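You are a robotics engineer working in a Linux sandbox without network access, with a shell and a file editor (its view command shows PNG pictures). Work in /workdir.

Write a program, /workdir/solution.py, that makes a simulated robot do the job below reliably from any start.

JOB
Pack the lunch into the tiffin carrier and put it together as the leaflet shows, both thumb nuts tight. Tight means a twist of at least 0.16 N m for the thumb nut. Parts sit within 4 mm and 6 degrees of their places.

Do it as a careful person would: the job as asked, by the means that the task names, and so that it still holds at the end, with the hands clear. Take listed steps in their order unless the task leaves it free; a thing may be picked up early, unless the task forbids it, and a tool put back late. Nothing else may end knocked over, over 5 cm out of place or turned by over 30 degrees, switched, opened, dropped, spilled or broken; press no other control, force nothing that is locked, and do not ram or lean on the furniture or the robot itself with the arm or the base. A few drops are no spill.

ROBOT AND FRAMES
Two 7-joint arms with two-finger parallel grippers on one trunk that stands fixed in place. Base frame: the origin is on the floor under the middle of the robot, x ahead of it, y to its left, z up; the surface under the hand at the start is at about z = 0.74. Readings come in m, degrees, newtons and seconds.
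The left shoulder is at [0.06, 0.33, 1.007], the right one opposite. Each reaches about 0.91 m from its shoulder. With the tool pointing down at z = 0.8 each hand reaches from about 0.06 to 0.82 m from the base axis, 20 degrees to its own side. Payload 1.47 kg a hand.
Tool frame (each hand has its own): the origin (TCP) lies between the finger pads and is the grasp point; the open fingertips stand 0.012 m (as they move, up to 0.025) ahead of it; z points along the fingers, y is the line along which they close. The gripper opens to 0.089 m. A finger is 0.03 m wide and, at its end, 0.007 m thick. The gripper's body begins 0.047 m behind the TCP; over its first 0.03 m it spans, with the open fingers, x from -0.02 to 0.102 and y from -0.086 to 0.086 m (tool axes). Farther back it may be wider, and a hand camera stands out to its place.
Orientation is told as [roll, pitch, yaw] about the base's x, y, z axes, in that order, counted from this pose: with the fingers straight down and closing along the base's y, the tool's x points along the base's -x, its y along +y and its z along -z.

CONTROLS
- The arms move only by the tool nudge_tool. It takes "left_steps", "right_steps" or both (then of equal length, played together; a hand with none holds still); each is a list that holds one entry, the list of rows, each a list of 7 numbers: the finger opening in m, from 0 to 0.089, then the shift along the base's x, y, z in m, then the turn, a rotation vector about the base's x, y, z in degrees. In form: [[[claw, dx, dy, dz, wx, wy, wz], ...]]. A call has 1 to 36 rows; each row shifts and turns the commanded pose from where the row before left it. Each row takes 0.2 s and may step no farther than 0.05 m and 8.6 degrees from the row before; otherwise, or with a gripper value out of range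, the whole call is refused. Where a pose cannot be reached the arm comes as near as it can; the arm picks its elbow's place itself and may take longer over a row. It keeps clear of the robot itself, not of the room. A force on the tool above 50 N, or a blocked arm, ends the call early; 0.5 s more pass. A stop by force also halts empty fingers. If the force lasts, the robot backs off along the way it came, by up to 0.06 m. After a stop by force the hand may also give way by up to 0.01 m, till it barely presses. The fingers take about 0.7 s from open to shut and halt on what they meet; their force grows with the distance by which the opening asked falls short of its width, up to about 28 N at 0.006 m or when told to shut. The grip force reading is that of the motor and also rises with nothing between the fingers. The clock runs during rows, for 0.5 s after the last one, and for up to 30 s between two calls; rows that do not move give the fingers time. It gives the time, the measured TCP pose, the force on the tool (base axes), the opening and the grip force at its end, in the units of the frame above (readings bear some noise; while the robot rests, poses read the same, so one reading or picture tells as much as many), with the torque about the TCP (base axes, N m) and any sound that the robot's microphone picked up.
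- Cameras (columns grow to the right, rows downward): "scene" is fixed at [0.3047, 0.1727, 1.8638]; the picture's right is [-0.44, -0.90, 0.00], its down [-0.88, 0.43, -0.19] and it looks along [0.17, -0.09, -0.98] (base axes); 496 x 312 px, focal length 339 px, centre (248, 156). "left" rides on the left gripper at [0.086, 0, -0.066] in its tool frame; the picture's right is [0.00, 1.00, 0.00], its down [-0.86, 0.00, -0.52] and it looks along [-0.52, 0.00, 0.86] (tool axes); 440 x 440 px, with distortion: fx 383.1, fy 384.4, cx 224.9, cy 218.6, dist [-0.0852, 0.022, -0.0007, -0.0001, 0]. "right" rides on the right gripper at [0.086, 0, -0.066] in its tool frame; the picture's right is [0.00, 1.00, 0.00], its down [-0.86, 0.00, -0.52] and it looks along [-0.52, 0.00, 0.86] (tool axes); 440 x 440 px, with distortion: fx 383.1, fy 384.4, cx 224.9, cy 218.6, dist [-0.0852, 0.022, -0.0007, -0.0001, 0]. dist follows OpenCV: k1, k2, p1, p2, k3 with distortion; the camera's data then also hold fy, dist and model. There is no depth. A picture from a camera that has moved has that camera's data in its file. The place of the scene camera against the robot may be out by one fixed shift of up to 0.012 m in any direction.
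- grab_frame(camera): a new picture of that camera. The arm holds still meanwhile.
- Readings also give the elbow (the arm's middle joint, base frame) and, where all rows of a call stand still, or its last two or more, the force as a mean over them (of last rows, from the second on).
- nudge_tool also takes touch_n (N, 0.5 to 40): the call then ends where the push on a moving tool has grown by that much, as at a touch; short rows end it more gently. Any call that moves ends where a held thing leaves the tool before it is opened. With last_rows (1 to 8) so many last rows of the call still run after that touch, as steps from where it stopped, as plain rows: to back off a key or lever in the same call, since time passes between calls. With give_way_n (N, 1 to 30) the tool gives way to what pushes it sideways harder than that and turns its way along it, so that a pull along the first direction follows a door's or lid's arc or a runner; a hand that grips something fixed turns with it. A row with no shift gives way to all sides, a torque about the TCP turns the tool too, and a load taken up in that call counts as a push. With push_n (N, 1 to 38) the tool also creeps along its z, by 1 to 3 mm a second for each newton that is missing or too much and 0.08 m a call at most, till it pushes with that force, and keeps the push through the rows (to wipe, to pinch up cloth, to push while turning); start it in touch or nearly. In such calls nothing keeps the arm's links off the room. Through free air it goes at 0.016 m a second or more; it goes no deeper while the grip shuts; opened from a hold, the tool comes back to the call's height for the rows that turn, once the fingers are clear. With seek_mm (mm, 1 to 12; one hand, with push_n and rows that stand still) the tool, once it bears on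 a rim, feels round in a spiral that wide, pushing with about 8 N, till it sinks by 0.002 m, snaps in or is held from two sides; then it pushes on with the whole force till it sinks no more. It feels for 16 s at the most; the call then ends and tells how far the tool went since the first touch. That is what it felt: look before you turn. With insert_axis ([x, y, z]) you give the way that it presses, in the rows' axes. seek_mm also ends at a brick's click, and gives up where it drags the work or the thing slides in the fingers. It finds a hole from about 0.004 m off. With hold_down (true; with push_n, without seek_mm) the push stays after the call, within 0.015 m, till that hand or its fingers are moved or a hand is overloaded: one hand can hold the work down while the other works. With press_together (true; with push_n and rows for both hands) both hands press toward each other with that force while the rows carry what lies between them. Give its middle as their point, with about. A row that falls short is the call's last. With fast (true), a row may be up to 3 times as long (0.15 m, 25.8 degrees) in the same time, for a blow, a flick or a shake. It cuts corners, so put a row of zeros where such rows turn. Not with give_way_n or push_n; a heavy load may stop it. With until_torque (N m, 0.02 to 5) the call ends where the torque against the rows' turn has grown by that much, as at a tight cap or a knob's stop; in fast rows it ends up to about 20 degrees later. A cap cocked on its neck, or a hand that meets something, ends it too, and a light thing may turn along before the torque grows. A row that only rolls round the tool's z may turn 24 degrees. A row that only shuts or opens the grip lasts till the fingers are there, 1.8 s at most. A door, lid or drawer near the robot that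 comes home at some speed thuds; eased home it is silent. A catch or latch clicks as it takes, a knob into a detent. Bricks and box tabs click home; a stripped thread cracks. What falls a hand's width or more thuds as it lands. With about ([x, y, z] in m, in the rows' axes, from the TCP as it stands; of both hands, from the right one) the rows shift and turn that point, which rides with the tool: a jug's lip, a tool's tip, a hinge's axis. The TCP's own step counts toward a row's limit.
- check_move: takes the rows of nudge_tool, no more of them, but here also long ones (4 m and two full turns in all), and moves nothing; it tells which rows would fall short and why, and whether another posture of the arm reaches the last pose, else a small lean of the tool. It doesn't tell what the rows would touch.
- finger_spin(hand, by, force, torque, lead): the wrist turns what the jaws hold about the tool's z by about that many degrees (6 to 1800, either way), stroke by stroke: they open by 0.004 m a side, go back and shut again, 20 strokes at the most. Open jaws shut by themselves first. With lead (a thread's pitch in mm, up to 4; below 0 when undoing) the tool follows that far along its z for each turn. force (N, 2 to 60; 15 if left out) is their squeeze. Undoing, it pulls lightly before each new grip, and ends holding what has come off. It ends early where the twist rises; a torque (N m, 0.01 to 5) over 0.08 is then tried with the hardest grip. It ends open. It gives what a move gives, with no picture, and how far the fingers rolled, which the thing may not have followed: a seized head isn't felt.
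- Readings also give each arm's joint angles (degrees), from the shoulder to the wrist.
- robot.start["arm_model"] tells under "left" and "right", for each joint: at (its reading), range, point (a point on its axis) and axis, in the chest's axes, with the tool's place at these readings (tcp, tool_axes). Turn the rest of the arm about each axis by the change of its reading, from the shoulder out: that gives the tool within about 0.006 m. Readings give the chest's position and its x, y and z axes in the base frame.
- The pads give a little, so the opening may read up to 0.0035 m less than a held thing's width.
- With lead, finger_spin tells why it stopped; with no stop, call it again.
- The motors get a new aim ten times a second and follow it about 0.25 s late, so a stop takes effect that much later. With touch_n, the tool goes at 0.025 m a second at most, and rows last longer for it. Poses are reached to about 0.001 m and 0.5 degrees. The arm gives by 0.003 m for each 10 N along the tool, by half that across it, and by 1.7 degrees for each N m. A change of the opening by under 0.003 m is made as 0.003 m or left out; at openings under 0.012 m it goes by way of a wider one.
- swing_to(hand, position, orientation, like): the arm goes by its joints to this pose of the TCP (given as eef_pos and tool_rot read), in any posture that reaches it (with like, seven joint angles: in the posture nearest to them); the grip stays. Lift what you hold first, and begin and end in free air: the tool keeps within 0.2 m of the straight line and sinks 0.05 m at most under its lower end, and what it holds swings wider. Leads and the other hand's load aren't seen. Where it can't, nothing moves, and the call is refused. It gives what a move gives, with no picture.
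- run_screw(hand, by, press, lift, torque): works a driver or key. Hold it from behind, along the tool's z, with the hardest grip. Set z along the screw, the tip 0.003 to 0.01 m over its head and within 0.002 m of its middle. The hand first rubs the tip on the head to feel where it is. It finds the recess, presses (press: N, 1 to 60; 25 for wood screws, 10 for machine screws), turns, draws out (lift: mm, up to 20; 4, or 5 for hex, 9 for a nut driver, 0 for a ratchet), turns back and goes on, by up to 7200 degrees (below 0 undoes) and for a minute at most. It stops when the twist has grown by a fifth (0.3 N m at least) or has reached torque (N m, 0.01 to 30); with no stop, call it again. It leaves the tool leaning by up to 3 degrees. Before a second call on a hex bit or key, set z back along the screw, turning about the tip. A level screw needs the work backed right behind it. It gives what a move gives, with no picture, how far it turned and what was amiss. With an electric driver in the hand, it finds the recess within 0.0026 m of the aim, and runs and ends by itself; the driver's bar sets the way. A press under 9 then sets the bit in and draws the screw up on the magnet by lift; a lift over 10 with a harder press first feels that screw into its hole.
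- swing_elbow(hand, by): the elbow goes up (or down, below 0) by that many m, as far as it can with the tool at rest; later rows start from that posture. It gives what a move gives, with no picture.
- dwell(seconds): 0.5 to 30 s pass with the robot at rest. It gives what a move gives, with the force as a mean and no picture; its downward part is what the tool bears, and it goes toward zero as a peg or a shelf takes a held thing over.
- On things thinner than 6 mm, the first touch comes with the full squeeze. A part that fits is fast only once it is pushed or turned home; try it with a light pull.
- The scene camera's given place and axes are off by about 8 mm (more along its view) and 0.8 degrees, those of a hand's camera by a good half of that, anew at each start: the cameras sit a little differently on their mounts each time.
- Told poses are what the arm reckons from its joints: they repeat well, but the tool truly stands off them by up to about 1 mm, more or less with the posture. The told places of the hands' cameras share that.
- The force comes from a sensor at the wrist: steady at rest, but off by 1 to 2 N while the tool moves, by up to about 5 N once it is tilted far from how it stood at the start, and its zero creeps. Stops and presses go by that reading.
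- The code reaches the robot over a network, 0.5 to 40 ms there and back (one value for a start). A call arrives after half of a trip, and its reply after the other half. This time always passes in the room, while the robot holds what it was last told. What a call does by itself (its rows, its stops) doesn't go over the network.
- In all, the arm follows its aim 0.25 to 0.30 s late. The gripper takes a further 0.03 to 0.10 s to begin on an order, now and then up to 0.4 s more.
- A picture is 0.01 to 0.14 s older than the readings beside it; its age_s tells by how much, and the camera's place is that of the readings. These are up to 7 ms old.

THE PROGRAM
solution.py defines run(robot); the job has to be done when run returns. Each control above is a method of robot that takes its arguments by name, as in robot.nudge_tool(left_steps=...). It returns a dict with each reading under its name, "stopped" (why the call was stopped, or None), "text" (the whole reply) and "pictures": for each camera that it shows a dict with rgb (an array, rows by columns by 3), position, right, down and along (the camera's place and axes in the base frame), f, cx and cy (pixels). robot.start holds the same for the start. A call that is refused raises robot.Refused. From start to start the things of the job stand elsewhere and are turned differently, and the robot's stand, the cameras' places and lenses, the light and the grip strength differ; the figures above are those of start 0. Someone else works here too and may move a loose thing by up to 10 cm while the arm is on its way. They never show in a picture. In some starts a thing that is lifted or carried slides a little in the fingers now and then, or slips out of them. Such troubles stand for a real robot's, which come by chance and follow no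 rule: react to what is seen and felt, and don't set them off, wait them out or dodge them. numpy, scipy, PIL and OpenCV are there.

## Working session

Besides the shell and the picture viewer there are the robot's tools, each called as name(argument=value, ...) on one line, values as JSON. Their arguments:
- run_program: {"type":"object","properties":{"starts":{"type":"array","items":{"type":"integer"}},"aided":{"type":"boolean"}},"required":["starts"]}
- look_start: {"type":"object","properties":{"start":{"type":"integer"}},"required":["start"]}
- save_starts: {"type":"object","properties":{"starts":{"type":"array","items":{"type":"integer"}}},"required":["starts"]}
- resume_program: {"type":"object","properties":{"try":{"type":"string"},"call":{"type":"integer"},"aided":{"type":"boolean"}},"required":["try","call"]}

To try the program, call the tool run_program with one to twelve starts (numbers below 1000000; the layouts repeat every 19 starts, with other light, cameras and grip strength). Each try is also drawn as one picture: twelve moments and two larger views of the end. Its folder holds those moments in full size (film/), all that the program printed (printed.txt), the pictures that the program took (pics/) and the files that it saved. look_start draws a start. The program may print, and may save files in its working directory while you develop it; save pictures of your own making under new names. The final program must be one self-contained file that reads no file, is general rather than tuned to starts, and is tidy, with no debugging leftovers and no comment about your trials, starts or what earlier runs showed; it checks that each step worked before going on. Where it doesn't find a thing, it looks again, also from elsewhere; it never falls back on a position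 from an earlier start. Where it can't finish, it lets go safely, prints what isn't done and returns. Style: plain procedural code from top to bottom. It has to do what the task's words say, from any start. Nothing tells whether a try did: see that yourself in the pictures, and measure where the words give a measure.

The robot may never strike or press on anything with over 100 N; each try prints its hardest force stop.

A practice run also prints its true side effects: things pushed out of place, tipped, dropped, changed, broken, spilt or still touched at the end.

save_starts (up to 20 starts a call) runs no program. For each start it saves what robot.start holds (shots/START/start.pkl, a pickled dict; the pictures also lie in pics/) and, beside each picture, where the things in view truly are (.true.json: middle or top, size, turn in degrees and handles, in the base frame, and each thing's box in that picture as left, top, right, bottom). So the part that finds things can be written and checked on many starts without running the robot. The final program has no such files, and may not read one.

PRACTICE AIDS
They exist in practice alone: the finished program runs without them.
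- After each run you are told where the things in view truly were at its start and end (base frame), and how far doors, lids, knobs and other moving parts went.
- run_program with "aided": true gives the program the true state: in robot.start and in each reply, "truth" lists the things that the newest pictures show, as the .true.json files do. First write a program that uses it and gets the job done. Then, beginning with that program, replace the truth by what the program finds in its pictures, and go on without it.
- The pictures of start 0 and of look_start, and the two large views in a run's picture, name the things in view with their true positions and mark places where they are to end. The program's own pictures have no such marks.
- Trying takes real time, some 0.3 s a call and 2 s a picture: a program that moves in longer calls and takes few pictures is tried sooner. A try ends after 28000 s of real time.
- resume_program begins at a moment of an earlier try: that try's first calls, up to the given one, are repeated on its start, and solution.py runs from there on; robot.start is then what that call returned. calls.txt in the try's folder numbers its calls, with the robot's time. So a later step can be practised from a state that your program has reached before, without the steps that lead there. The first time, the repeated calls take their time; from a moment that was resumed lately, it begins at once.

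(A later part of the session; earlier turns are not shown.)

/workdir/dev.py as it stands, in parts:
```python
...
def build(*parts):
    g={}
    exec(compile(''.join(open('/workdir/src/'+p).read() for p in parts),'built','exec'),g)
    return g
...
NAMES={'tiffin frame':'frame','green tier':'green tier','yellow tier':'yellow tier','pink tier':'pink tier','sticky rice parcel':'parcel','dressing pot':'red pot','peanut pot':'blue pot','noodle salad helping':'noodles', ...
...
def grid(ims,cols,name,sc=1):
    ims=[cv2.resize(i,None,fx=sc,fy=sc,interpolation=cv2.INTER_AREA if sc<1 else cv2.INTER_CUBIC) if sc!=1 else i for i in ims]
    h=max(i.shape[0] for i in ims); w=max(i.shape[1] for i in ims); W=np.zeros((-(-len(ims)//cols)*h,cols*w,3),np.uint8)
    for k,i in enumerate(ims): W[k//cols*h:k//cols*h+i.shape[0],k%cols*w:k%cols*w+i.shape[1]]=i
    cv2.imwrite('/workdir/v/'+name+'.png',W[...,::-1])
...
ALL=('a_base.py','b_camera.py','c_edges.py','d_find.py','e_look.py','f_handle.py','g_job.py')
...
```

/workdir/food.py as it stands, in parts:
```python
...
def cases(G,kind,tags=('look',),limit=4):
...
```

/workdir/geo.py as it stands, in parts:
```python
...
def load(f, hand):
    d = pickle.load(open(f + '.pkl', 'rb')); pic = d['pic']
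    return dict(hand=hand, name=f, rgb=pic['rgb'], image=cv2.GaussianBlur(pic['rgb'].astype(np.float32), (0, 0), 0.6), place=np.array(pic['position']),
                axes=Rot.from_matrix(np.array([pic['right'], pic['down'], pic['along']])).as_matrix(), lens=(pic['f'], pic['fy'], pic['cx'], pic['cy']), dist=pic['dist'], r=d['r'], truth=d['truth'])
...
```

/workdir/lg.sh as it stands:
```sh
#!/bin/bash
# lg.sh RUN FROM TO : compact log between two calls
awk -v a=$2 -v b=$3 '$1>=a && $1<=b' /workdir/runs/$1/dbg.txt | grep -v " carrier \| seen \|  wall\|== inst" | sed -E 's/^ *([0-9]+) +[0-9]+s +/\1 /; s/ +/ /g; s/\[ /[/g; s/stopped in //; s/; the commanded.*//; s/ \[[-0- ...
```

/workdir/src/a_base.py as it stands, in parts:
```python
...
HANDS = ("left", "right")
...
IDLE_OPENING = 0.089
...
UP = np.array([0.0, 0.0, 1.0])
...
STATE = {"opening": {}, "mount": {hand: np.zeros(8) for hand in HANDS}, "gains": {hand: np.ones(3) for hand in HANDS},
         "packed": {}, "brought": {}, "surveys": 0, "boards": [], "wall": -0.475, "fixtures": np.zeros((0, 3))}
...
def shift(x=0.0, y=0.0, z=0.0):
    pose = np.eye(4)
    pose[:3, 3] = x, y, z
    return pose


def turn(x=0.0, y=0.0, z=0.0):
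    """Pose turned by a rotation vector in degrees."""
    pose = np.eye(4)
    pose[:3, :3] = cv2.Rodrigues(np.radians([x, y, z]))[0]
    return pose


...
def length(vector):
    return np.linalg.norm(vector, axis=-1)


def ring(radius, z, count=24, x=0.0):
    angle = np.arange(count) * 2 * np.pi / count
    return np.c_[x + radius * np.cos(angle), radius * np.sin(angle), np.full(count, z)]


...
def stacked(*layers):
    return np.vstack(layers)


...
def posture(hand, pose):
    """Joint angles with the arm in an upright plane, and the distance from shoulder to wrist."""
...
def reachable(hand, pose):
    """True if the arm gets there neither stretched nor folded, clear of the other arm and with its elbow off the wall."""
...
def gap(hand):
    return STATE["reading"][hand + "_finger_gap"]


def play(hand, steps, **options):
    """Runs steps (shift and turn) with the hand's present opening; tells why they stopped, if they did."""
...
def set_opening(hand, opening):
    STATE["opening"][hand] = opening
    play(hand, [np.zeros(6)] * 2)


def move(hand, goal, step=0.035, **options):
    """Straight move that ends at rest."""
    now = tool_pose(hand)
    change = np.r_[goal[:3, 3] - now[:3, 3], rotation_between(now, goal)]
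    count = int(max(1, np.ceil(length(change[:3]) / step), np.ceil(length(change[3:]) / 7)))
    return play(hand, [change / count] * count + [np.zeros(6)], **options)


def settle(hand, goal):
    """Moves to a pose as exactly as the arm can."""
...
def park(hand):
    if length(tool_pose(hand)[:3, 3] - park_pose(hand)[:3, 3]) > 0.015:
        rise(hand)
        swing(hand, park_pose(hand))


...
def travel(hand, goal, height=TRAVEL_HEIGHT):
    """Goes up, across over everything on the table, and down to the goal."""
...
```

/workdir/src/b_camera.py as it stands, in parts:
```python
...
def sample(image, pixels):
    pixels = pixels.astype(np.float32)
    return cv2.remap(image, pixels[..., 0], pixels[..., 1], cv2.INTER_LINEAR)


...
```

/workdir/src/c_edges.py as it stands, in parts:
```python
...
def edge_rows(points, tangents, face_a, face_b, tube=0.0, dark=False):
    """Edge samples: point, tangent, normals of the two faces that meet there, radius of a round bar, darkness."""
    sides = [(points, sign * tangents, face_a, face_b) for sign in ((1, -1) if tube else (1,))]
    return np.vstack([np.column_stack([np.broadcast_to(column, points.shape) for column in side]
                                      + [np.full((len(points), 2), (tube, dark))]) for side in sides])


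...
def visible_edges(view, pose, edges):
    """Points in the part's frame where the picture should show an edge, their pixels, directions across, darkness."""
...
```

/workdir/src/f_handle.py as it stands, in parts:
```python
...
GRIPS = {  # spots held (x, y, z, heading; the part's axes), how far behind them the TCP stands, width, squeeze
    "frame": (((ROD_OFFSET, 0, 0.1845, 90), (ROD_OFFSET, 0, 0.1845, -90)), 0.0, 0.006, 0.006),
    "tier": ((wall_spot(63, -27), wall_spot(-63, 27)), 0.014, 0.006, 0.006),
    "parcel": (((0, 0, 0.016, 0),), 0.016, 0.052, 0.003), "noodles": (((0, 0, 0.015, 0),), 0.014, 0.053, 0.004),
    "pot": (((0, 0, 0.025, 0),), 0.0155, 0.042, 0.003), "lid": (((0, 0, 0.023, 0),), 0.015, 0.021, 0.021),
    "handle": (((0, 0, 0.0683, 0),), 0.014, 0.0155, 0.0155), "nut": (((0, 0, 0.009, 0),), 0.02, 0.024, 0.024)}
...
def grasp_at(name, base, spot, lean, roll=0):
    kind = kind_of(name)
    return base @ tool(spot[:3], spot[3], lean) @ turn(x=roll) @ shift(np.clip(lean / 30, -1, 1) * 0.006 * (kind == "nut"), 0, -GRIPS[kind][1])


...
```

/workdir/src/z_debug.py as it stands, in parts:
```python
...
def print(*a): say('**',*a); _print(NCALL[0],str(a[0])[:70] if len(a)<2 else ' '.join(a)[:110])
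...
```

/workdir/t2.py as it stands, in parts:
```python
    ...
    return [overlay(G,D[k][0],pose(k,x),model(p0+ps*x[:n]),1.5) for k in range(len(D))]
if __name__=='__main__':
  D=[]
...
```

View /workdir/v/a.png

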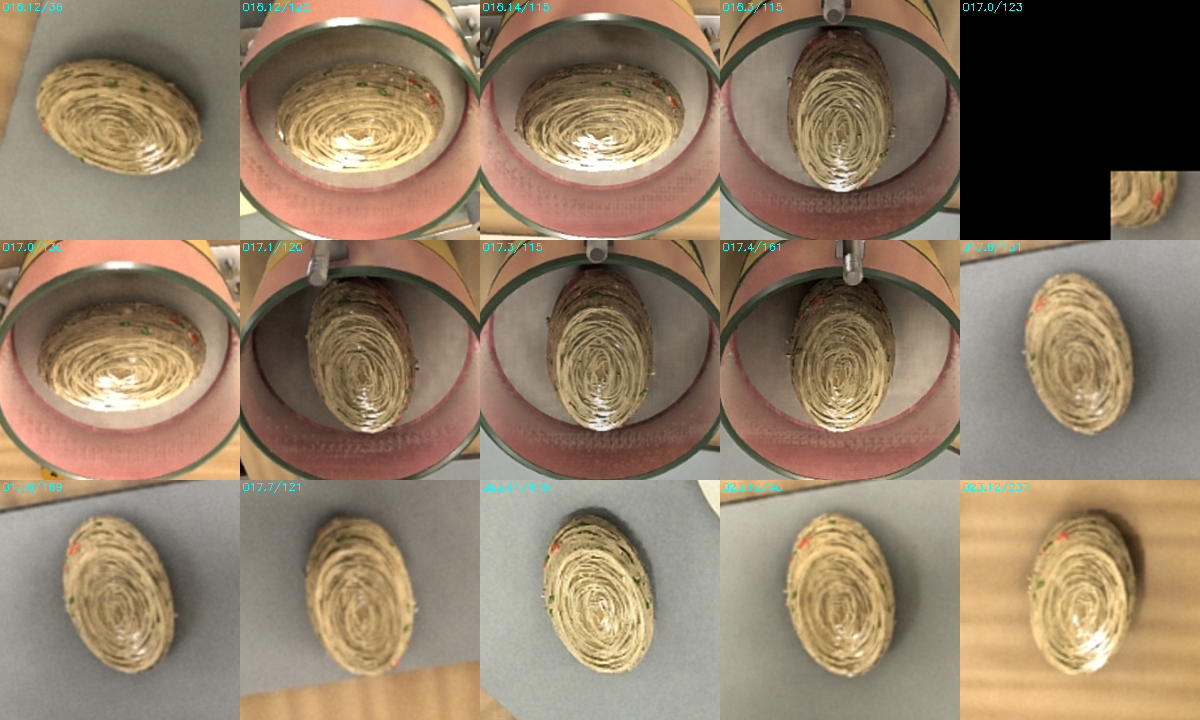

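```bash
cd /workdir && cat > t9.py <<'EOF'
from food import *
from scipy.optimize import minimize
G=build(*ALL); globals().update({k:v for k,v in G.items() if not k.startswith('__') and k not in('grid',)})
C=[c for c in cases(G,'noodles',('look','tier')) if c[0] not in('017.0/123','017.6/150','023.11/198')]
def nest(prof,ratio=1.66):
    rows=[]
    for r,z,slope in prof:
        n=int(r*2400)+8; rad=ring(1.,0.,n); t=np.cross(UP,rad)*(ratio,1,1); t/=length(t)[:,None]
        rows.append(edge_rows(rad*(r*ratio,r,0)+z*UP,t,UP*np.cos(np.radians(slope))+np.cross(t,UP)*np.sin(np.radians(slope)),-UP*9))
    return stacked(*rows)
def field(v,k):
    g=np.log(v['rgb'].astype(np.float32).mean(axis=2)+10); g=cv2.GaussianBlur(g,(0,0),.6)-cv2.GaussianBlur(g,(0,0),1.8)
    s=cv2.Sobel(g,-1,1,0)+1j*cv2.Sobel(g,-1,0,1); J=s**2/(abs(s)**2+k**2)
    return cv2.GaussianBlur(np.dstack([J.real,J.imag]).astype(np.float32),(0,0),1.5)
def support(V,F,pose,E):
    o=[]
    for v,f in zip(V,F):
        _,px,ac,_=visible_edges(v,pose,E)
        if len(px): n=(ac[:,0]+1j*ac[:,1])**2; o.append((sample(f,px[None])[0]*np.c_[n.real,n.imag]).sum(axis=1))
    return np.concatenate(o).mean()
def go(prof,k,ratio=1.66,show=False):
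    E=nest(prof,ratio); R=[]
    for lab,n,V,P,s,p in C:
        STATE.update(s); F=[field(v,k) for v in V]
        f=lambda x:P@shift(*x[:2]*1e-3)@turn(z=x[2]*2)
        x0=np.array([6,-6,6.]); r=minimize(lambda x:-support(V,F,f(x),E),x0,method='Nelder-Mead',options=dict(initial_simplex=x0+np.r_[np.zeros((1,3)),np.eye(3)*4],xatol=.2,fatol=1e-3))
        R.append((*r.x*(1,1,2),-r.fun))
        if show: print(lab,'z%.3f'%P[2,3],np.round(R[-1],2),r.nfev)
    R=np.array(R); print(k,ratio,'rms',np.sqrt((R[:,:3]**2).mean(axis=0)).round(1),'max',abs(R[:,:3]).max(axis=0).round(1),'score',np.percentile(R[:,3],[0,50]).round(2))
if __name__=='__main__':
    top=[(r,.028-.004*(r/.018)**2,20*r/.018) for r in np.arange(.003,.0201,.002)]
    side=[(.022,.021,50),(.024,.018,60),(.0255,.014,75),(.026,.01,85)]
    go(top+side,.1,show=True); go(top,.1); go(top+side,.2); go([(r,z+.002,s) for r,z,s in top+side],.1);go([(r,z-.002,s) for r,z,s in top+side],.1)
EOF
time python t9.py
```

```text
016.12/36 z0.750 [-0.18  0.87  0.69  0.4 ] 58
016.12/117 z0.750 [ 1.62 -2.75 -3.09  0.39] 53
016.12/122 z0.858 [ 1.88  0.53 -3.55  0.43] 53
016.14/110 z0.750 [ 2.19 -1.77  4.52  0.41] 50
016.14/115 z0.848 [1.03 0.82 0.72 0.43] 52
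016.3/110 z0.750 [0.9  0.78 0.82 0.44] 50
016.3/115 z0.848 [ 0.11  0.55 -2.57  0.43] 50
017.0/118 z0.750 [-2.05  2.5   1.5   0.4 ] 66
017.0/125 z0.750 [-1.2  -0.18 -2.33  0.37] 46
017.0/130 z0.848 [ 2.47  0.78 -2.11  0.39] 56
017.1/115 z0.750 [ 1.25 -0.43 -2.28  0.39] 51
017.1/120 z0.848 [ 0.15 -0.32 -0.04  0.42] 52
017.3/110 z0.750 [ 0.97  1.22 -1.43  0.42] 50
017.3/115 z0.848 [0.39 0.51 0.05 0.44] 54
017.4/156 z0.750 [-0.93  1.55 -2.93  0.4 ] 57
017.4/161 z0.848 [-0.48 -0.56  2.13  0.41] 54
017.6/112 z0.750 [-0.38  2.71 -0.25  0.42] 54
017.6/131 z0.750 [ 0.08  2.46 -0.78  0.4 ] 54
017.6/169 z0.750 [-0.93  2.87  1.26  0.4 ] 55
017.6/193 z0.848 [ 0.71  1.04 -0.47  0.41] 49
017.7/121 z0.750 [ 1.77  1.5  -1.61  0.4 ] 55
017.7/126 z0.848 [ 2.04  0.69 -0.95  0.38] 52
023.11/179 z0.750 [-1.05  0.22 -1.06  0.41] 56
023.12/40 z0.750 [-1.61  2.31 -0.04  0.41] 59
023.12/61 z0.750 [-1.06  1.58 -3.33  0.4 ] 56
023.12/237 z0.740 [ 0.21 -1.46 -2.99  0.38] 49
023.12/243 z0.740 [ 0.7  -2.12 -1.9   0.38] 48
023.12/249 z0.740 [ 1.16 -2.02 -2.82  0.38] 53
023.12/255 z0.740 [ 0.97 -2.15  0.02  0.39] 59
023.12/323 z0.858 [-0.48  1.37 -0.45  0.42] 54
0.1 1.66 rms [1.2 1.6 2. ] max [2.5 2.9 4.5] score [0.37 0.4 ]
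0.1 1.66 rms [1.  1.2 2.7] max [2.5 2.6 5.7] score [0.34 0.39]
0.2 1.66 rms [1.1 1.6 1.6] max [1.9 2.7 3.8] score [0.3  0.34]
0.1 1.66 rms [1.1 1.3 1.7] max [2.7 2.5 3. ] score [0.37 0.41]
0.1 1.66 rms [1.6 2.1 2.1] max [3.3 3.5 4.2] score [0.36 0.4 ]
real	0m9.657s
user	0m9.726s
sys	0m0.103s
```

```bash
cd /workdir && cat > t10.py <<'EOF'
from t9 import *
def dome(h,R,zs,p,n=12,lo=.008):
    out=[]
    for a in np.radians(np.linspace(4,88,n)):
        r=R*np.sin(a)**p; z=zs+(h-zs)*np.cos(a)**p
        out.append((r,z,np.degrees(a)))
    return out
for h in (.029,.031,.033):
  for p in (1,.8):
    for ratio in (1.66,):
      print(h,p,end=' '); go(dome(h,.026,.008,p),.2,ratio)
for ratio in (1.55,1.78): go(dome(.031,.026*1.66/ratio,.008,1),.2,ratio)
EOF
time python t10.py
```

```text
0.029 1 0.2 1.66 rms [1.6 1.8 2. ] max [2.6 3.3 4.2] score [0.31 0.34]
0.029 0.8 0.2 1.66 rms [1.1 1.6 1.7] max [2.5 2.8 3.9] score [0.32 0.35]
0.031 1 0.2 1.66 rms [1.6 1.6 2. ] max [3.4 2.9 3.9] score [0.31 0.34]
0.031 0.8 0.2 1.66 rms [1.2 1.3 1.8] max [2.6 2.4 3.4] score [0.33 0.36]
0.033 1 0.2 1.66 rms [1.4 1.5 1.9] max [3.1 2.6 3.3] score [0.32 0.34]
0.033 0.8 0.2 1.66 rms [1.3 1.1 1.6] max [3.9 2.4 3.5] score [0.33 0.36]
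0.2 1.55 rms [1.4 1.2 2.1] max [3.2 2.8 4.1] score [0.31 0.35]
0.2 1.78 rms [1.5 1.6 2.5] max [3.7 3.  5.5] score [0.3  0.33]
real	0m15.271s
user	0m15.247s
sys	0m0.139s
```

```bash
cd /workdir && cat > t10.py <<'EOF'
from t9 import *
D=[]
for lab,n,V,P,s,p in C:
    STATE.update(s); D.append((V,[field(v,.2) for v in V],P))
# best height and ratio for each ring radius, at the true poses
for r in (.003,.006,.009,.012,.015,.018,.021,.023,.025):
    best=max((np.mean([support(V,F,P,nest([(r,z,30)],q)) for V,F,P in D]),z,q) for z in np.arange(.016,.036,.002) for q in (1.3,1.45,1.6,1.75,1.9))
    print(r,np.round(best,3))
EOF
time python t10.py
```

```text
0.003 [0.139 0.028 1.9  ]
0.006 [0.246 0.03  1.9  ]
0.009 [0.308 0.03  1.9  ]
0.012 [0.344 0.032 1.75 ]
0.015 [0.382 0.03  1.45 ]
0.018 [0.436 0.03  1.9  ]
0.021 [0.463 0.03  1.6  ]
0.023 [0.416 0.03  1.45 ]
0.025 [0.375 0.022 1.6  ]
real	0m7.702s
user	0m7.715s
sys	0m0.160s
```

```bash
cd /workdir && cat > t10.py <<'EOF'
from t9 import *
for h in (.029,.030,.031):
  for ratio in (1.66,1.72):
    top=[(r,h,0) for r in np.arange(.004,.0211,.0021)]
    side=[(.023,h-.003,45),(.0245,h-.007,70),(.0255,h-.012,85),(.026,h-.018,90)]
    print(h,end=' '); go(top+side,.2,ratio)
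go([(r,.03,0) for r in np.arange(.004,.0211,.0021)]+[(.023,.027,45),(.0245,.023,70),(.0255,.018,85),(.026,.012,90)],.2,1.66,True)
EOF
time python t10.py
```

```text
0.029 0.2 1.66 rms [1.  0.7 1.6] max [2.7 1.6 3. ] score [0.32 0.36]
0.029 0.2 1.72 rms [1.  0.7 1.8] max [2.3 1.5 3.4] score [0.32 0.35]
0.03 0.2 1.66 rms [1.  0.5 1.7] max [2.5 1.2 2.8] score [0.32 0.36]
0.03 0.2 1.72 rms [1.1 0.5 1.8] max [2.1 1.2 3.8] score [0.32 0.35]
0.031 0.2 1.66 rms [1.1 0.4 1.6] max [2.2 0.9 2.9] score [0.32 0.35]
0.031 0.2 1.72 rms [1.1 0.4 1.9] max [2.1 1.  3.6] score [0.32 0.35]
016.12/36 z0.750 [-1.23 -0.24 -0.52  0.36] 59
016.12/117 z0.750 [ 1.08 -1.19 -1.82  0.34] 54
016.12/122 z0.858 [-0.17  0.16 -2.14  0.4 ] 53
016.14/110 z0.750 [ 0.25  0.11 -0.31  0.37] 51
016.14/115 z0.848 [ 1.1  -0.05  0.95  0.38] 46
016.3/110 z0.750 [-0.81  0.06  0.66  0.39] 55
016.3/115 z0.848 [-0.22  0.14 -2.61  0.41] 60
017.0/118 z0.750 [ 0.3   0.7  -1.84  0.34] 53
017.0/125 z0.750 [ 0.52 -0.44 -0.88  0.32] 46
017.0/130 z0.848 [ 1.29  0.24 -0.41  0.35] 55
017.1/115 z0.750 [ 0.01  0.26 -2.18  0.36] 47
017.1/120 z0.848 [ 1.43 -0.1   2.35  0.39] 48
017.3/110 z0.750 [-1.19 -0.01  1.42  0.37] 47
017.3/115 z0.848 [-0.42 -0.42 -2.04  0.4 ] 61
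017.4/156 z0.750 [-0.19 -0.27 -2.12  0.37] 64
017.4/161 z0.848 [-0.08 -0.28 -0.24  0.4 ] 49
017.6/112 z0.750 [ 1.08  0.86 -2.61  0.35] 56
017.6/131 z0.750 [ 0.82  0.51 -2.29  0.34] 52
017.6/169 z0.750 [ 0.71  0.34 -1.36  0.34] 49
017.6/193 z0.848 [ 0.45  0.27 -0.84  0.37] 54
017.7/121 z0.750 [-0.26  0.02  0.84  0.34] 51
017.7/126 z0.848 [ 2.49  0.38 -0.06  0.35] 51
023.11/179 z0.750 [ 0.83  0.63 -1.2   0.38] 47
023.12/40 z0.750 [-0.91  0.64 -1.06  0.34] 53
023.12/61 z0.750 [ 0.58  0.12 -1.95  0.34] 62
023.12/237 z0.740 [ 1.79 -0.73 -1.86  0.33] 49
023.12/243 z0.740 [ 1.57 -1.16 -1.42  0.33] 52
023.12/249 z0.740 [ 1.93 -0.71 -1.84  0.32] 48
023.12/255 z0.740 [ 1.47 -0.76 -2.09  0.33] 48
023.12/323 z0.858 [-0.66  0.62 -2.77  0.4 ] 54
0.2 1.66 rms [1.  0.5 1.7] max [2.5 1.2 2.8] score [0.32 0.36]
real	0m13.579s
user	0m13.639s
sys	0m0.087s
```

```bash
cd /workdir && grep -H "take.*noodles\|take.*parcel" runs/01[67]_*/dbg.txt runs/023*/dbg.txt | sed -E 's#runs/##; s#/dbg.txt: *[0-9]+ +[0-9]+s take##; s/ at \[[^]]*\]//; s/ +/ /g' | awk '{print}' | grep noodles; echo; grep -H "left the tool" runs/01[67]_*/dbg.txt runs/023*/dbg.txt | cut -c1-220 | sed 's#runs/##; s#/dbg.txt##'; ./lg.sh 023_start11 1300 1700 | grep -i -A3 noodles | head -50
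```

```text
016_start12 left noodles fit True c0.07 err [1.9 2.6 0. ] y2.4 t0/0 gap 0.0512 1.9
016_start12 left noodles fit True c0.05 err [ 1.7 -0.1 0. ] y3.1 t0/0 gap 0.0512 2.1
016_start12/dbg.txt: 823 1061s ** Setback: there is no way to take the noodles.
016_start12/dbg.txt: 868 1118s ** Setback: there is no way to take the noodles.
016_start12/dbg.txt: 913 1168s ** Setback: there is no way to take the noodles.
016_start12/dbg.txt: 958 1220s ** Setback: there is no way to take the noodles.
016_start14 right noodles fit True c0.40 err [ 1.3 -1. 0. ] y-2.0 t0/0 gap 0.0511 2.8
016_start3 left noodles fit True c0.06 err [ 1.9 -1.1 0. ] y-4.6 t0/0 gap 0.0508 2.5
017_start0 right noodles move True c0.89 err [ 1.3 -0.2 0. ] y2.7 t0/0 gap 0.0508 2.7
017_start0 right noodles fit True c0.01 err [-1.1 0.7 0. ] y-1.7 t0/0 gap 0.0508 2.3
017_start1 right noodles fit True c0.03 err [-1.6 -2.1 0. ] y-2.7 t0/0 gap 0.0511 2.3
017_start3 left noodles fit True c0.06 err [ 1.3 -0.8 0. ] y-2.9 t0/0 gap 0.0508 2.1
017_start4 right noodles fit True c0.08 err [ 1.5 -0.2 0. ] y2.8 t0/0 gap 0.0511 2.4
017_start6 right noodles fit True c0.10 err [ 0.5 -0.4 0. ] y0.7 t0/0 gap 0.0508 1.6
017_start7 left noodles fit True c0.06 err [1.7 0.1 0. ] y-2.3 t0/0 gap 0.0517 3.8
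023_start12 left noodles fit True c0.07 err [ 1.7 -0.6 0. ] y-2.7 t0/0 gap 0.0504 3.1
023_start12 right noodles fit True c0.07 err [ 2. -0.3 0. ] y3.0 t0/0 gap 0.0504 2.8
023_start12 right noodles fit False c0.03 err [8.3 3.9 0. ] y-16.0 t0/0 gap 0.0888 0.2
023_start12 right noodles fit False c0.03 err [8.8 3.9 0. ] y-15.8 t0/0 gap 0.0888 0.0
023_start12 right noodles fit False c0.03 err [8.6 3.7 0. ] y-16.2 t0/0 gap 0.0888 0.0
023_start12 right noodles fit False c0.03 err [8.3 4. 0. ] y-15.2 t0/0 gap 0.0888 0.0
023_start12 right noodles fit False c0.03 err [8.2 3.9 0. ] y-15.8 t0/0 gap 0.0888 0.0
023_start12 right noodles fit False c0.03 err [8.2 3.9 0. ] y-14.2 t0/0 gap 0.0888 0.1
023_start12 right noodles fit False c0.03 err [7.5 3.8 0. ] y-13.6 t0/0 gap 0.0888 0.1
023_start12 right noodles fit False c0.02 err [7.6 4.3 0. ] y-13.3 t0/0 gap 0.0888 0.2
023_start12 right noodles fit True c0.02 err [5.3 3.4 0. ] y-11.9 t0/0 gap 0.052 6.4

016_start14: 863 1090s   stop nudge_tool stopped in row 5 (right hand): the held thing left the tool; the commanded pose is now the measured one
017_start4: 550  697s   stop nudge_tool stopped in row 4 (left hand): the held thing left the tool; the commanded pose is now the measured one
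017_start6: 698  900s   stop nudge_tool stopped in row 2 (right hand): the held thing left the tool; the commanded pose is now the measured one
023_start11: 993 1303s   stop nudge_tool stopped in row 3 (right hand): the held thing left the tool; the commanded pose is now the measured one
023_start4: 194  254s   stop nudge_tool stopped in row 3 (right hand): the held thing left the tool; the commanded pose is now the measured one
023_start4: 899 1190s   stop nudge_tool stopped in row 5 (right hand): the held thing left the tool; the commanded pose is now the measured one
023_start4: 983 1297s   stop swing_to stopped (right hand): the held thing left the tool; the commanded pose is now the measured one
023_start4: 983 1297s ** Setback: the right arm did not arrive: stopped (right hand): the held thing left the tool; the commanded pose is now the measured one.
1304 ** Setback: the noodles is not held as it should be.
1304 ** Not done (gave up after 5 attempts): noodles, lid, handle, nut 1, nut 2, tightening the nuts
1312 == end 2211 s real, 140 s cpu
```

```bash
cd /workdir && ./lg.sh 023_start11 940 1320 | cut -c1-150; echo; ./lg.sh 017_start6 670 1010; sed -n '985,996p' runs/023_start11/calls.txt | cut -c1-260; ls runs/023_start11 | grep -v "^d[0-9]" | head -40
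```

```text
941 lower 10.5 left 0.3 z 0.9544
944 lower 57.4 left 3.4 z 0.9004
959 confirm pink tier m0.83 fit [-1.1 0.4 0. ] 0 t0 seat [-0.1 -0.5 0. ] y-0.2 t0/0
975 look right noodles at [0.602 -0.203 0.765] err [1.3 0.9 0. ] y-3.1 t0/0
993 stop nudge_tool row 3 (right hand): the held thing left the tool
995 ** Setback: the noodles is not held as it should be.
1055 look right noodles at [0.601 -0.202 0.765] err [0.4 -0.2 0. ] y0.0 t0/0
1072 ** Setback: the noodles is not held as it should be.
1135 look right noodles at [0.602 -0.202 0.765] err [-0.4 0.3 0. ] y-0.6 t0/0
1149 ** Setback: the noodles is not held as it should be.
1209 look right noodles at [0.602 -0.202 0.765] err [-0.3 0.1 0. ] y-0.1 t0/0
1227 ** Setback: the noodles is not held as it should be.
1287 look right noodles at [0.602 -0.201 0.765] err [-0.5 0.6 0. ] y0.3 t0/0
1304 ** Setback: the noodles is not held as it should be.
1304 ** Not done (gave up after 5 attempts): noodles, lid, handle, nut 1, nut 2, tightening the nuts
1312 == end 2211 s real, 140 s cpu

681 look right noodles at [0.621 -0.115 0.765] err [0.9 0.3 0. ] y2.0 t0/0
698 stop nudge_tool row 2 (right hand): the held thing left the tool
701 ** Setback: the noodles is not held as it should be.
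761 look right noodles at [0.622 -0.115 0.765] err [0.4 0.1 0. ] y1.6 t0/0
781 ** Setback: the noodles is not held as it should be.
826 survey nut 2 [313. 853. 5.] 91 0
841 look right noodles at [0.631 -0.111 0.765] err [-0.7 -0.3 0. ] y0.4 t0/0
858 ** Setback: the noodles is not held as it should be.
906 survey nut 2 [313. 852. 6.] 92 0
921 look right noodles at [0.631 -0.111 0.765] err [0.1 0.2 0. ] y1.0 t0/0
938 ** Setback: the noodles is not held as it should be.
1001 look right noodles at [0.632 -0.11 0.765] err [-0. -0.3 0. ] y1.5 t0/0
985 1294.3 s nudge_tool
986 1295.0 s nudge_tool
987 1296.1 s nudge_tool
988 1296.9 s nudge_tool
989 1297.9 s nudge_tool
990 1298.7 s nudge_tool
991 1299.8 s nudge_tool
992 1301.0 s nudge_tool
993 1302.9 s nudge_tool
994 1304.2 s nudge_tool
995 1305.6 s nudge_tool
996 1307.4 s nudge_tool
calls.txt
dbg.txt
film
film.png
log.pkl
pics
printed.txt
solution.py
state_0002.pkl
state_0118.pkl
state_0236.pkl
state_0296.pkl
state_0581.pkl
state_0647.pkl
state_0699.pkl
state_0815.pkl
state_0959.pkl
state_1312.pkl
```

```bash
cd /workdir && grep -h "take.*parcel" runs/01[67]_*/dbg.txt runs/023*/dbg.txt | awk '{print $(NF-1),$NF}' | tr '\n' ';'; echo; grep -h "take.* pot" runs/01[67]_*/dbg.txt runs/023*/dbg.txt | awk '{print $(NF-1),$NF}' | tr '\n' ';'
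cat > src/z_exp.py <<'EOF'

def run(robot):
    STATE.update(robot=robot, reading=robot.start, hold=None)
    for hand in HANDS: set_opening(hand, IDLE_OPENING)
    def truth(r): return next((t for t in r['truth'] if 'noodle' in t['name']),None)
    t=truth(robot.start) or truth(robot.grab_frame(camera='scene'))
    if t is None:
        park('left'); park('right'); t=truth(robot.grab_frame(camera='scene'))
    hand=HANDS[int(t['centre'][1]<0)]
    def st(): return '%.1f/%.1f'%(gap(hand)*1e3,STATE['reading'][hand+'_grip_force'])
    first=True
    for op in (0.049,0.049,0.0485,0.048,0.047):
        P=shift(*t['centre'][:2],t['centre'][2]-t['size'][2]/2)@turn(z=t['yaw'])
        g=min((grasp_at('noodles',P@turn(z=a),GRIPS['noodles'][0][0],8) for a in (0,180)),key=lambda g:abs(posture(hand,g)[0][6])+999*(not reachable(hand,g)))
        if first: travel(hand,shift(z=.08)@g); first=False
        set_opening(hand,0.071); move(hand,shift(z=.03)@g); settle(hand,g); o=[]
        set_opening(hand,0.056); o.append(st()); set_opening(hand,op); o.append(st())
        play(hand,[np.zeros(6)]*2); o.append(st()); f0=STATE['reading'][hand+'_ft_force'][2]
        for z in (.04,.12):
            s=move(hand,shift(z=z)@g); o.append(st()+('!' if s else ''))
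        play(hand,[np.zeros(6)]*4); o.append(st()); f1=STATE['reading'][hand+'_ft_force'][2]
        h=truth(robot.grab_frame(camera=hand))
        move(hand,shift(z=.02)@g); settle(hand,shift(z=.0005)@g); o.append(st()); set_opening(hand,0.064); play(hand,[np.zeros(6)]*2); move(hand,shift(z=.08)@g)
        t2=truth(robot.grab_frame(camera=hand))
        print(op,*o,'w%.1f'%(f0-f1),'dz%.1f'%((h['centre'][2]-t['centre'][2]-.12)*1e3),t2['size'][1]); t=t2
EOF
cat src/a_base.py src/b_camera.py src/c_edges.py src/d_find.py src/e_look.py src/f_handle.py src/z_exp.py > solution.py
```

```text
0.0508 4.0;0.0508 4.4;parcel 2.;parcel 2.;parcel 2.;parcel 2.;parcel 2.;0.052 5.8;0.0509 3.9;0.0507 3.9;0.0507 3.6;0.0508 4.0;0.0505 4.7;0.0504 3.5;0.0508 4.0;0.0508 3.9;0.0504 4.6;0.0511 3.5;0.0509 3.7;0.0509 3.8;0.0508 4.0;0.0505 4.2;0.0504 3.4;0.0367 3.5;0.0509 3.3;0.0509 2.4;0.0508 3.2;0.0508 3.4;0.0504 3.9;0.0504 4.7;0.0888 0.0;0.0504 5.2;0.0508 3.5;0.0508 4.1;0.0504 5.8;0.0508 3.5;0.0508 4.2;0.0512 3.8;0.0509 3.6;0.0371 4.5;0.0509 4.0;0.0367 5.3;0.0508 4.3;0.0504 4.8;0.0508 4.5;0.0504 5.1;0.0504 4.4;parcel 1.;parcel 1.;0.0509 3.2;0.0504 3.0;0.0367 3.6;0.0509 2.3;0.0504 3.8;0.0508 3.5;0.0508 3.5;0.0884 0.1;0.0888 0.1;
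0.0416 4.2;0.0413 4.1;0.0413 4.3;0.0422 4.1;0.0414 3.0;0.0414 3.6;0.0415 18.0;0.0415 18.1;0.0415 17.9;0.0416 16.4;0.0416 16.6;0.0415 17.7;0.042 18.0;0.0415 17.5;0.0415 18.1;0.0415 18.1;0.0413 4.7;0.0413 2.8;0.0415 4.4;0.0413 4.3;0.0416 18.4;0.042 18.4;0.0416 18.3;0.042 18.4;0.0416 18.0;0.0416 16.4;0.042 17.3;0.0416 3.7;0.0413 3.6;0.0413 4.6;0.0416 16.7;0.0416 17.5;0.0413 4.0;0.0415 4.0;red pot.;red pot.;
```

run_program(starts=[6,11,7], aided=true)

```text
start 6: the program ran to its end; ended at 145 s after 145 calls; force stops 0; side effects: lunch noodles broken; picture: runs/024_start6/film.png
truly, at the start (base frame, m): tiffin frame middle [0.673, 0.101, 0.838], turned -78.0 degrees; green tier middle [0.558, 0.462, 0.776], turned 179.0 degrees; yellow tier middle [0.554, 0.308, 0.776], turned 179.0 degrees; pink tier middle [0.761, 0.47, 0.776], turned 154.0 degrees; sticky rice parcel middle [0.543, -0.412, 0.754], turned -5.0 degrees; dressing pot middle [0.694, -0.131, 0.765], turned 109.0 degrees; sticky rice parcel middle [0.466, 0.094, 0.754], turned 152.0 degrees; peanut pot middle [0.63, -0.385, 0.755], turned -99.0 degrees; noodle salad helping middle [0.62, -0.115, 0.765], turned 90.0 degrees; tiffin lid middle [0.66, -0.28, 0.764], turned 90.0 degrees; carrying handle middle [0.765, -0.18, 0.788], turned 90.0 degrees; thumb nut middle [0.458, -0.148, 0.747], turned -156.0 degrees; thumb nut middle [0.477, -0.349, 0.752], turned 88.0 degrees; lunch board middle [0.64, -0.21, 0.745], turned -90.0 degrees; tier board middle [0.636, 0.383, 0.745], turned -91.0 degrees
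truly, at the end (base frame, m): tiffin frame middle [0.673, 0.101, 0.838], turned -78.0 degrees; green tier middle [0.558, 0.462, 0.776], turned 179.0 degrees; yellow tier middle [0.554, 0.308, 0.776], turned 179.0 degrees; pink tier middle [0.761, 0.47, 0.776], turned 154.0 degrees; sticky rice parcel middle [0.543, -0.412, 0.754], turned -5.0 degrees; dressing pot middle [0.694, -0.131, 0.765], turned 109.0 degrees; sticky rice parcel middle [0.466, 0.094, 0.754], turned 152.0 degrees; peanut pot middle [0.63, -0.385, 0.755], turned -99.0 degrees; noodle salad helping middle [0.54, -0.119, 0.762], turned 88.0 degrees; tiffin lid middle [0.66, -0.28, 0.764], turned 90.0 degrees; carrying handle middle [0.765, -0.18, 0.788], turned 90.0 degrees; thumb nut middle [0.458, -0.148, 0.747], turned -156.0 degrees; thumb nut middle [0.477, -0.349, 0.752], turned 88.0 degrees; lunch board middle [0.64, -0.21, 0.745], turned -90.0 degrees; tier board middle [0.636, 0.383, 0.745], turned -91.0 degrees
0.049 56.0/0.1 49.2/0.1 49.2/0.1 49.2/0.1 49.2/0.1 49.2/0.0 49.2/0.1 w0.0 dz-123.0 0.053
0.049 56.0/0.0 50.8/3.7 50.8/3.6 50.8/2.8 50.8/3.1 50.8/3.7 50.8/3.1 w1.2 dz0.0 0.053
0.0485 55.6/0.0 50.4/4.8 50.4/4.4 50.4/3.6 50.4/3.7 50.4/4.1 50.4/3.9 w1.6 dz-1.0 0.053
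0.048 56.4/0.1 50.0/5.0 50.0/6.0 50.0/5.4 50.0/6.0 50.0/5.5 50.0/5.7 w1.0 dz-1.0 0.053
0.047 55.6/0.0 49.6/6.8 49.6/6.4 49.6/7.1 49.6/6.8 49.6/6.6 49.6/7.0 w1.0 dz0.0 0.053

start 11: the program ran to its end; ended at 151 s after 149 calls; force stops 0; side effects: none; picture: runs/024_start11/film.png
truly, at the start (base frame, m): tiffin frame middle [0.662, 0.07, 0.838], turned 7.0 degrees; green tier middle [0.491, 0.379, 0.776], turned 78.0 degrees; yellow tier middle [0.448, 0.122, 0.771], turned -95.0 degrees; pink tier middle [0.753, 0.38, 0.776], turned 64.0 degrees; sticky rice parcel middle [0.426, -0.067, 0.754], turned -126.0 degrees; dressing pot middle [0.496, -0.122, 0.765], turned 166.0 degrees; sticky rice parcel middle [0.464, -0.401, 0.764], turned 94.0 degrees; peanut pot middle [0.423, -0.308, 0.76], turned -177.0 degrees; noodle salad helping middle [0.601, -0.204, 0.765], turned -25.0 degrees; tiffin lid middle [0.6, -0.339, 0.764], turned 178.0 degrees; carrying handle middle [0.715, -0.23, 0.788], turned 90.0 degrees; thumb nut middle [0.793, -0.192, 0.747], turned -6.0 degrees; thumb nut middle [0.416, -0.216, 0.747], turned 147.0 degrees; lunch board middle [0.59, -0.26, 0.745], turned -90.0 degrees
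truly, at the end (base frame, m): tiffin frame middle [0.662, 0.07, 0.838], turned 7.0 degrees; green tier middle [0.491, 0.379, 0.776], turned 78.0 degrees; yellow tier middle [0.448, 0.122, 0.771], turned -95.0 degrees; pink tier middle [0.753, 0.38, 0.776], turned 64.0 degrees; sticky rice parcel middle [0.426, -0.067, 0.754], turned -126.0 degrees; dressing pot middle [0.496, -0.122, 0.765], turned 166.0 degrees; peanut pot middle [0.423, -0.308, 0.76], turned -177.0 degrees; noodle salad helping middle [0.599, -0.204, 0.765], turned -25.0 degrees; tiffin lid middle [0.6, -0.339, 0.764], turned 178.0 degrees; carrying handle middle [0.715, -0.23, 0.788], turned 90.0 degrees; thumb nut middle [0.416, -0.216, 0.747], turned 147.0 degrees; lunch board middle [0.59, -0.26, 0.745], turned -90.0 degrees; tiffin leaflet middle [0.942, 0.009, 0.873], turned -83.0 degrees; tier board middle [0.596, 0.327, 0.745], turned -89.0 degrees
0.049 56.0/0.2 50.4/4.3 50.4/4.0 50.4/3.6 50.4/3.5 50.4/3.6 50.4/3.3 w1.4 dz-1.0 0.053
0.049 56.4/0.0 50.8/2.6 50.8/3.3 50.4/3.2 50.4/3.3 50.4/2.8 50.4/3.4 w1.5 dz-1.0 0.053
0.0485 56.4/0.0 50.0/4.9 50.4/4.5 50.0/4.8 50.0/4.3 50.0/4.2 50.0/3.8 w1.1 dz-1.0 0.053
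0.048 56.0/0.1 50.0/5.0 50.0/5.5 50.0/4.7 50.0/4.9 50.0/5.2 50.0/5.2 w1.8 dz1.0 0.053
0.047 55.6/0.0 49.6/6.9 49.6/6.2 49.6/6.9 49.6/6.6 49.6/6.4 49.6/6.9 w1.9 dz-2.0 0.053

start 7: the program ran to its end; ended at 151 s after 145 calls; force stops 0; side effects: none; picture: runs/024_start7/film.png
truly, at the start (base frame, m): tiffin frame middle [0.504, 0.11, 0.838], turned -88.0 degrees; green tier middle [0.351, 0.474, 0.776], turned 180.0 degrees; yellow tier middle [0.355, 0.298, 0.776], turned 166.0 degrees; pink tier middle [0.531, 0.395, 0.776], turned 90.0 degrees; sticky rice parcel middle [0.391, 0.026, 0.754], turned 115.0 degrees; dressing pot middle [0.497, -0.037, 0.765], turned 150.0 degrees; sticky rice parcel middle [0.617, -0.087, 0.754], turned 176.0 degrees; peanut pot middle [0.618, -0.217, 0.755], turned -71.0 degrees; noodle salad helping middle [0.42, -0.065, 0.765], turned 90.0 degrees; tiffin lid middle [0.46, -0.23, 0.764], turned 90.0 degrees; carrying handle middle [0.565, -0.13, 0.788], turned 90.0 degrees; thumb nut middle [0.634, 0.225, 0.747], turned 141.0 degrees; thumb nut middle [0.324, -0.336, 0.747], turned 106.0 degrees; lunch board middle [0.44, -0.16, 0.745], turned -90.0 degrees; tier board middle [0.431, 0.396, 0.745], turned -90.0 degrees; tiffin leaflet middle [0.792, 0.117, 0.873], turned -82.0 degrees
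truly, at the end (base frame, m): tiffin frame middle [0.504, 0.11, 0.838], turned -88.0 degrees; green tier middle [0.351, 0.474, 0.776], turned 180.0 degrees; yellow tier middle [0.355, 0.298, 0.776], turned 166.0 degrees; pink tier middle [0.531, 0.395, 0.776], turned 90.0 degrees; sticky rice parcel middle [0.391, 0.026, 0.754], turned 115.0 degrees; dressing pot middle [0.497, -0.037, 0.765], turned 150.0 degrees; sticky rice parcel middle [0.617, -0.087, 0.754], turned 176.0 degrees; peanut pot middle [0.618, -0.217, 0.755], turned -71.0 degrees; noodle salad helping middle [0.423, -0.063, 0.765], turned 90.0 degrees; tiffin lid middle [0.46, -0.23, 0.764], turned 90.0 degrees; carrying handle middle [0.565, -0.13, 0.788], turned 90.0 degrees; thumb nut middle [0.634, 0.225, 0.747], turned 141.0 degrees; lunch board middle [0.44, -0.16, 0.745], turned -90.0 degrees; tier board middle [0.431, 0.396, 0.745], turned -90.0 degrees; tiffin leaflet middle [0.792, 0.117, 0.873], turned -82.0 degrees
0.049 56.0/0.0 50.4/6.2 50.4/5.4 50.0/5.8 50.0/6.0 50.0/5.3 50.0/5.5 w1.0 dz-1.0 0.053
0.049 56.0/0.0 50.8/4.4 50.8/3.8 50.8/4.2 50.8/3.6 50.8/3.5 50.8/4.2 w0.8 dz0.0 0.053
0.0485 55.6/0.0 50.0/5.8 50.0/6.5 50.0/5.8 50.0/6.4 50.0/5.9 50.0/6.5 w1.0 dz0.0 0.053
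0.048 55.6/0.1 49.6/7.7 49.6/7.7 49.6/7.3 49.6/7.2 49.6/7.0 50.0/7.3 w1.4 dz0.0 0.053
0.047 55.6/0.1 49.1/9.8 49.1/9.2 49.1/9.1 49.1/9.3 49.1/9.2 49.6/10.1 w1.5 dz-1.0 0.053
```

```bash
cd /workdir && grep -n '"noodles": (((' runs/023_start11/solution.py runs/017_start6/solution.py | cut -c1-260; grep -n -A2 "^def holding" runs/023_start11/solution.py; sed -n '1056,1075p' runs/023_start11/calls.txt | awk '{printf "%s:%s ",$1,$2}'; cat > t11.py <<'EOF'
from dev import *
G=build(*ALL)
L=pickle.load(open('runs/023_start11/log.pkl','rb')); ims=[]
for i,l in enumerate(L):
    if l['tag'].startswith('hover noodles'):
        t=[t for t in l['truth'] if 'noodle' in t['name']][0]; print(i,l['call'],t, l['tool'][:3,3].round(4))
        ims.append(cv2.imread('runs/023_start11/d%03d.png'%i)[...,::-1])
grid(ims,5,'a',.55)
EOF
python t11.py
```

```text
runs/023_start11/solution.py:1008:    "parcel": (((0, 0, 0.016, 0),), 0.016, 0.052, 0.003), "noodles": (((0, 0, 0.015, 0),), 0.014, 0.053, 0.004),
runs/017_start6/solution.py:993:    "parcel": (((0, 0, 0.016, 0),), 0.016, 0.052, 0.003), "noodles": (((0, 0, 0.015, 0),), 0.014, 0.053, 0.003),
1094:def holding(hand):
1095-    return gap(hand) > STATE["opening"][hand] + 0.0005 and STATE["reading"][hand + "_grip_force"] > 1.2
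1096-
1056:1381.9 1057:1383.5 1058:1384.2 1059:1384.2 1060:1385.5 1061:1388.5 1062:1391.5 1063:1392.5 1064:1393.2 1065:1394.2 1066:1395.0 1067:1396.0 1068:1396.8 1069:1397.7 1070:1398.5 1071:1399.7 1072:1400.9 1073:1402.7 1074:1403.6 1075:1404.8 180 979 {'name': 'noodle salad helping', 'centre': [0.601, -0.204, 0.765], 'size': [0.088, 0.053, 0.03], 'yaw': -25.0, 'tilt': 0, 'foot_top_z': [0.75, 0.78]} [ 0.596  -0.2003  0.8636]
199 1059 {'name': 'noodle salad helping', 'centre': [0.601, -0.202, 0.765], 'size': [0.088, 0.053, 0.03], 'yaw': -28.0, 'tilt': 0, 'foot_top_z': [0.75, 0.78]} [ 0.5965 -0.1997  0.8628]
218 1139 {'name': 'noodle salad helping', 'centre': [0.602, -0.202, 0.765], 'size': [0.088, 0.053, 0.03], 'yaw': -28.0, 'tilt': 0, 'foot_top_z': [0.75, 0.78]} [ 0.5961 -0.1979  0.8631]
237 1213 {'name': 'noodle salad helping', 'centre': [0.602, -0.202, 0.765], 'size': [0.088, 0.053, 0.03], 'yaw': -29.0, 'tilt': 0, 'foot_top_z': [0.75, 0.78]} [ 0.5965 -0.1985  0.8634]
256 1291 {'name': 'noodle salad helping', 'centre': [0.602, -0.202, 0.765], 'size': [0.088, 0.053, 0.03], 'yaw': -29.0, 'tilt': 0, 'foot_top_z': [0.75, 0.78]} [ 0.5971 -0.1987  0.8644]
```

View /workdir/runs/024_start6/film.png

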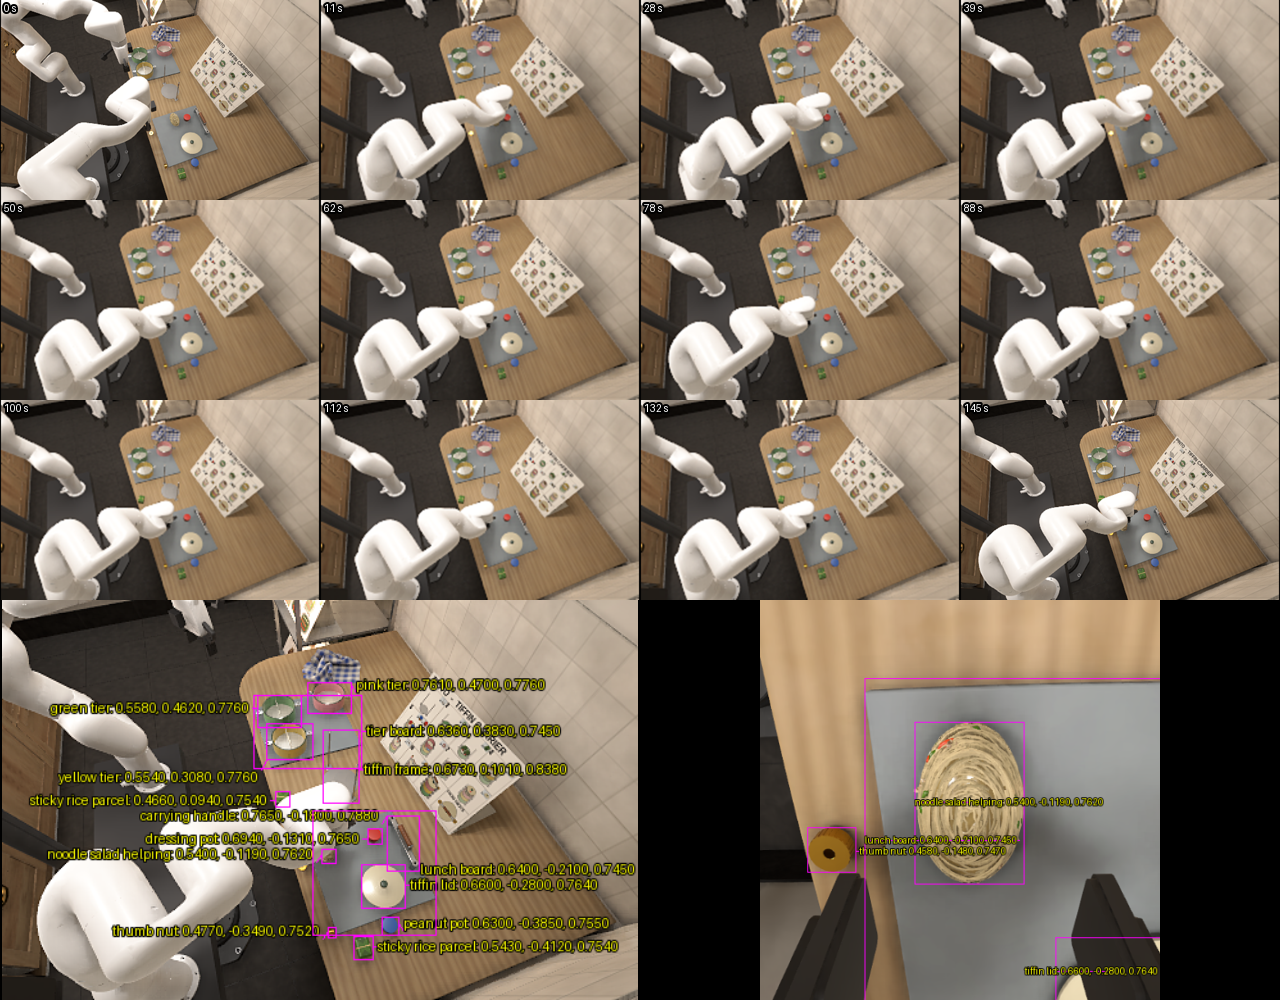

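```bash
cd /workdir && cat > t12.py <<'EOF'
from dev import *
for run in sorted(glob.glob('runs/01[3-7]_*')+glob.glob('runs/023_*')):
    if not os.path.exists(run+'/log.pkl'): continue
    L=pickle.load(open(run+'/log.pkl','rb')); last={}; touched=set()
    for i,l in enumerate(L):
        if l['tag'].startswith('hover') or l['tag'].startswith('held'): pend=l['tag'].split(' ',1)[1].rstrip(' 12')
        else: pend=None
        for t in l['truth'] or []:
            n=NAMES.get(t['name'])
            if not n or n in touched: continue
            c=np.array(t['centre']); old=last.setdefault(n,[])
            d=[np.linalg.norm(c-o[0]) for o in old]
            if d and min(d)<.01: old[int(np.argmin(d))]=(c,i)
            elif len(old)<(2 if n in('nut','parcel') else 1): old.append((c,i))
            else:
                k=int(np.argmin(d)); j=old[k][1]
                print(run[5:],n,'moved %.0f mm'%(d[k]*1e3),'between',j,L[j]['tag'],'(%.2f)'%np.linalg.norm(L[j]['tool'][:3,3]-old[k][0]),'and',i,l['tag'],'(%.2f)'%np.linalg.norm(l['tool'][:3,3]-old[k][0])); old[k]=(c,i)
        if pend: touched.add(pend)
EOF
python t12.py
```

```text
017_start3 frame moved 253 mm between 151 held nut 1 (0.15) and 152 survey (0.46)
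017_start3 frame moved 14 mm between 153 survey (0.32) and 154 survey (0.30)
017_start3 frame moved 10 mm between 154 survey (0.31) and 155 survey (0.25)
017_start3 frame moved 13 mm between 155 survey (0.25) and 156 survey (0.25)
017_start3 frame moved 20 mm between 157 survey (0.35) and 158 survey (0.40)
017_start3 frame moved 15 mm between 158 survey (0.41) and 159 survey (0.53)
017_start3 frame moved 14 mm between 159 survey (0.54) and 160 survey (0.65)
017_start3 frame moved 16 mm between 160 survey (0.66) and 161 survey (0.65)
017_start3 frame moved 16 mm between 162 survey (0.61) and 163 survey (0.47)
```

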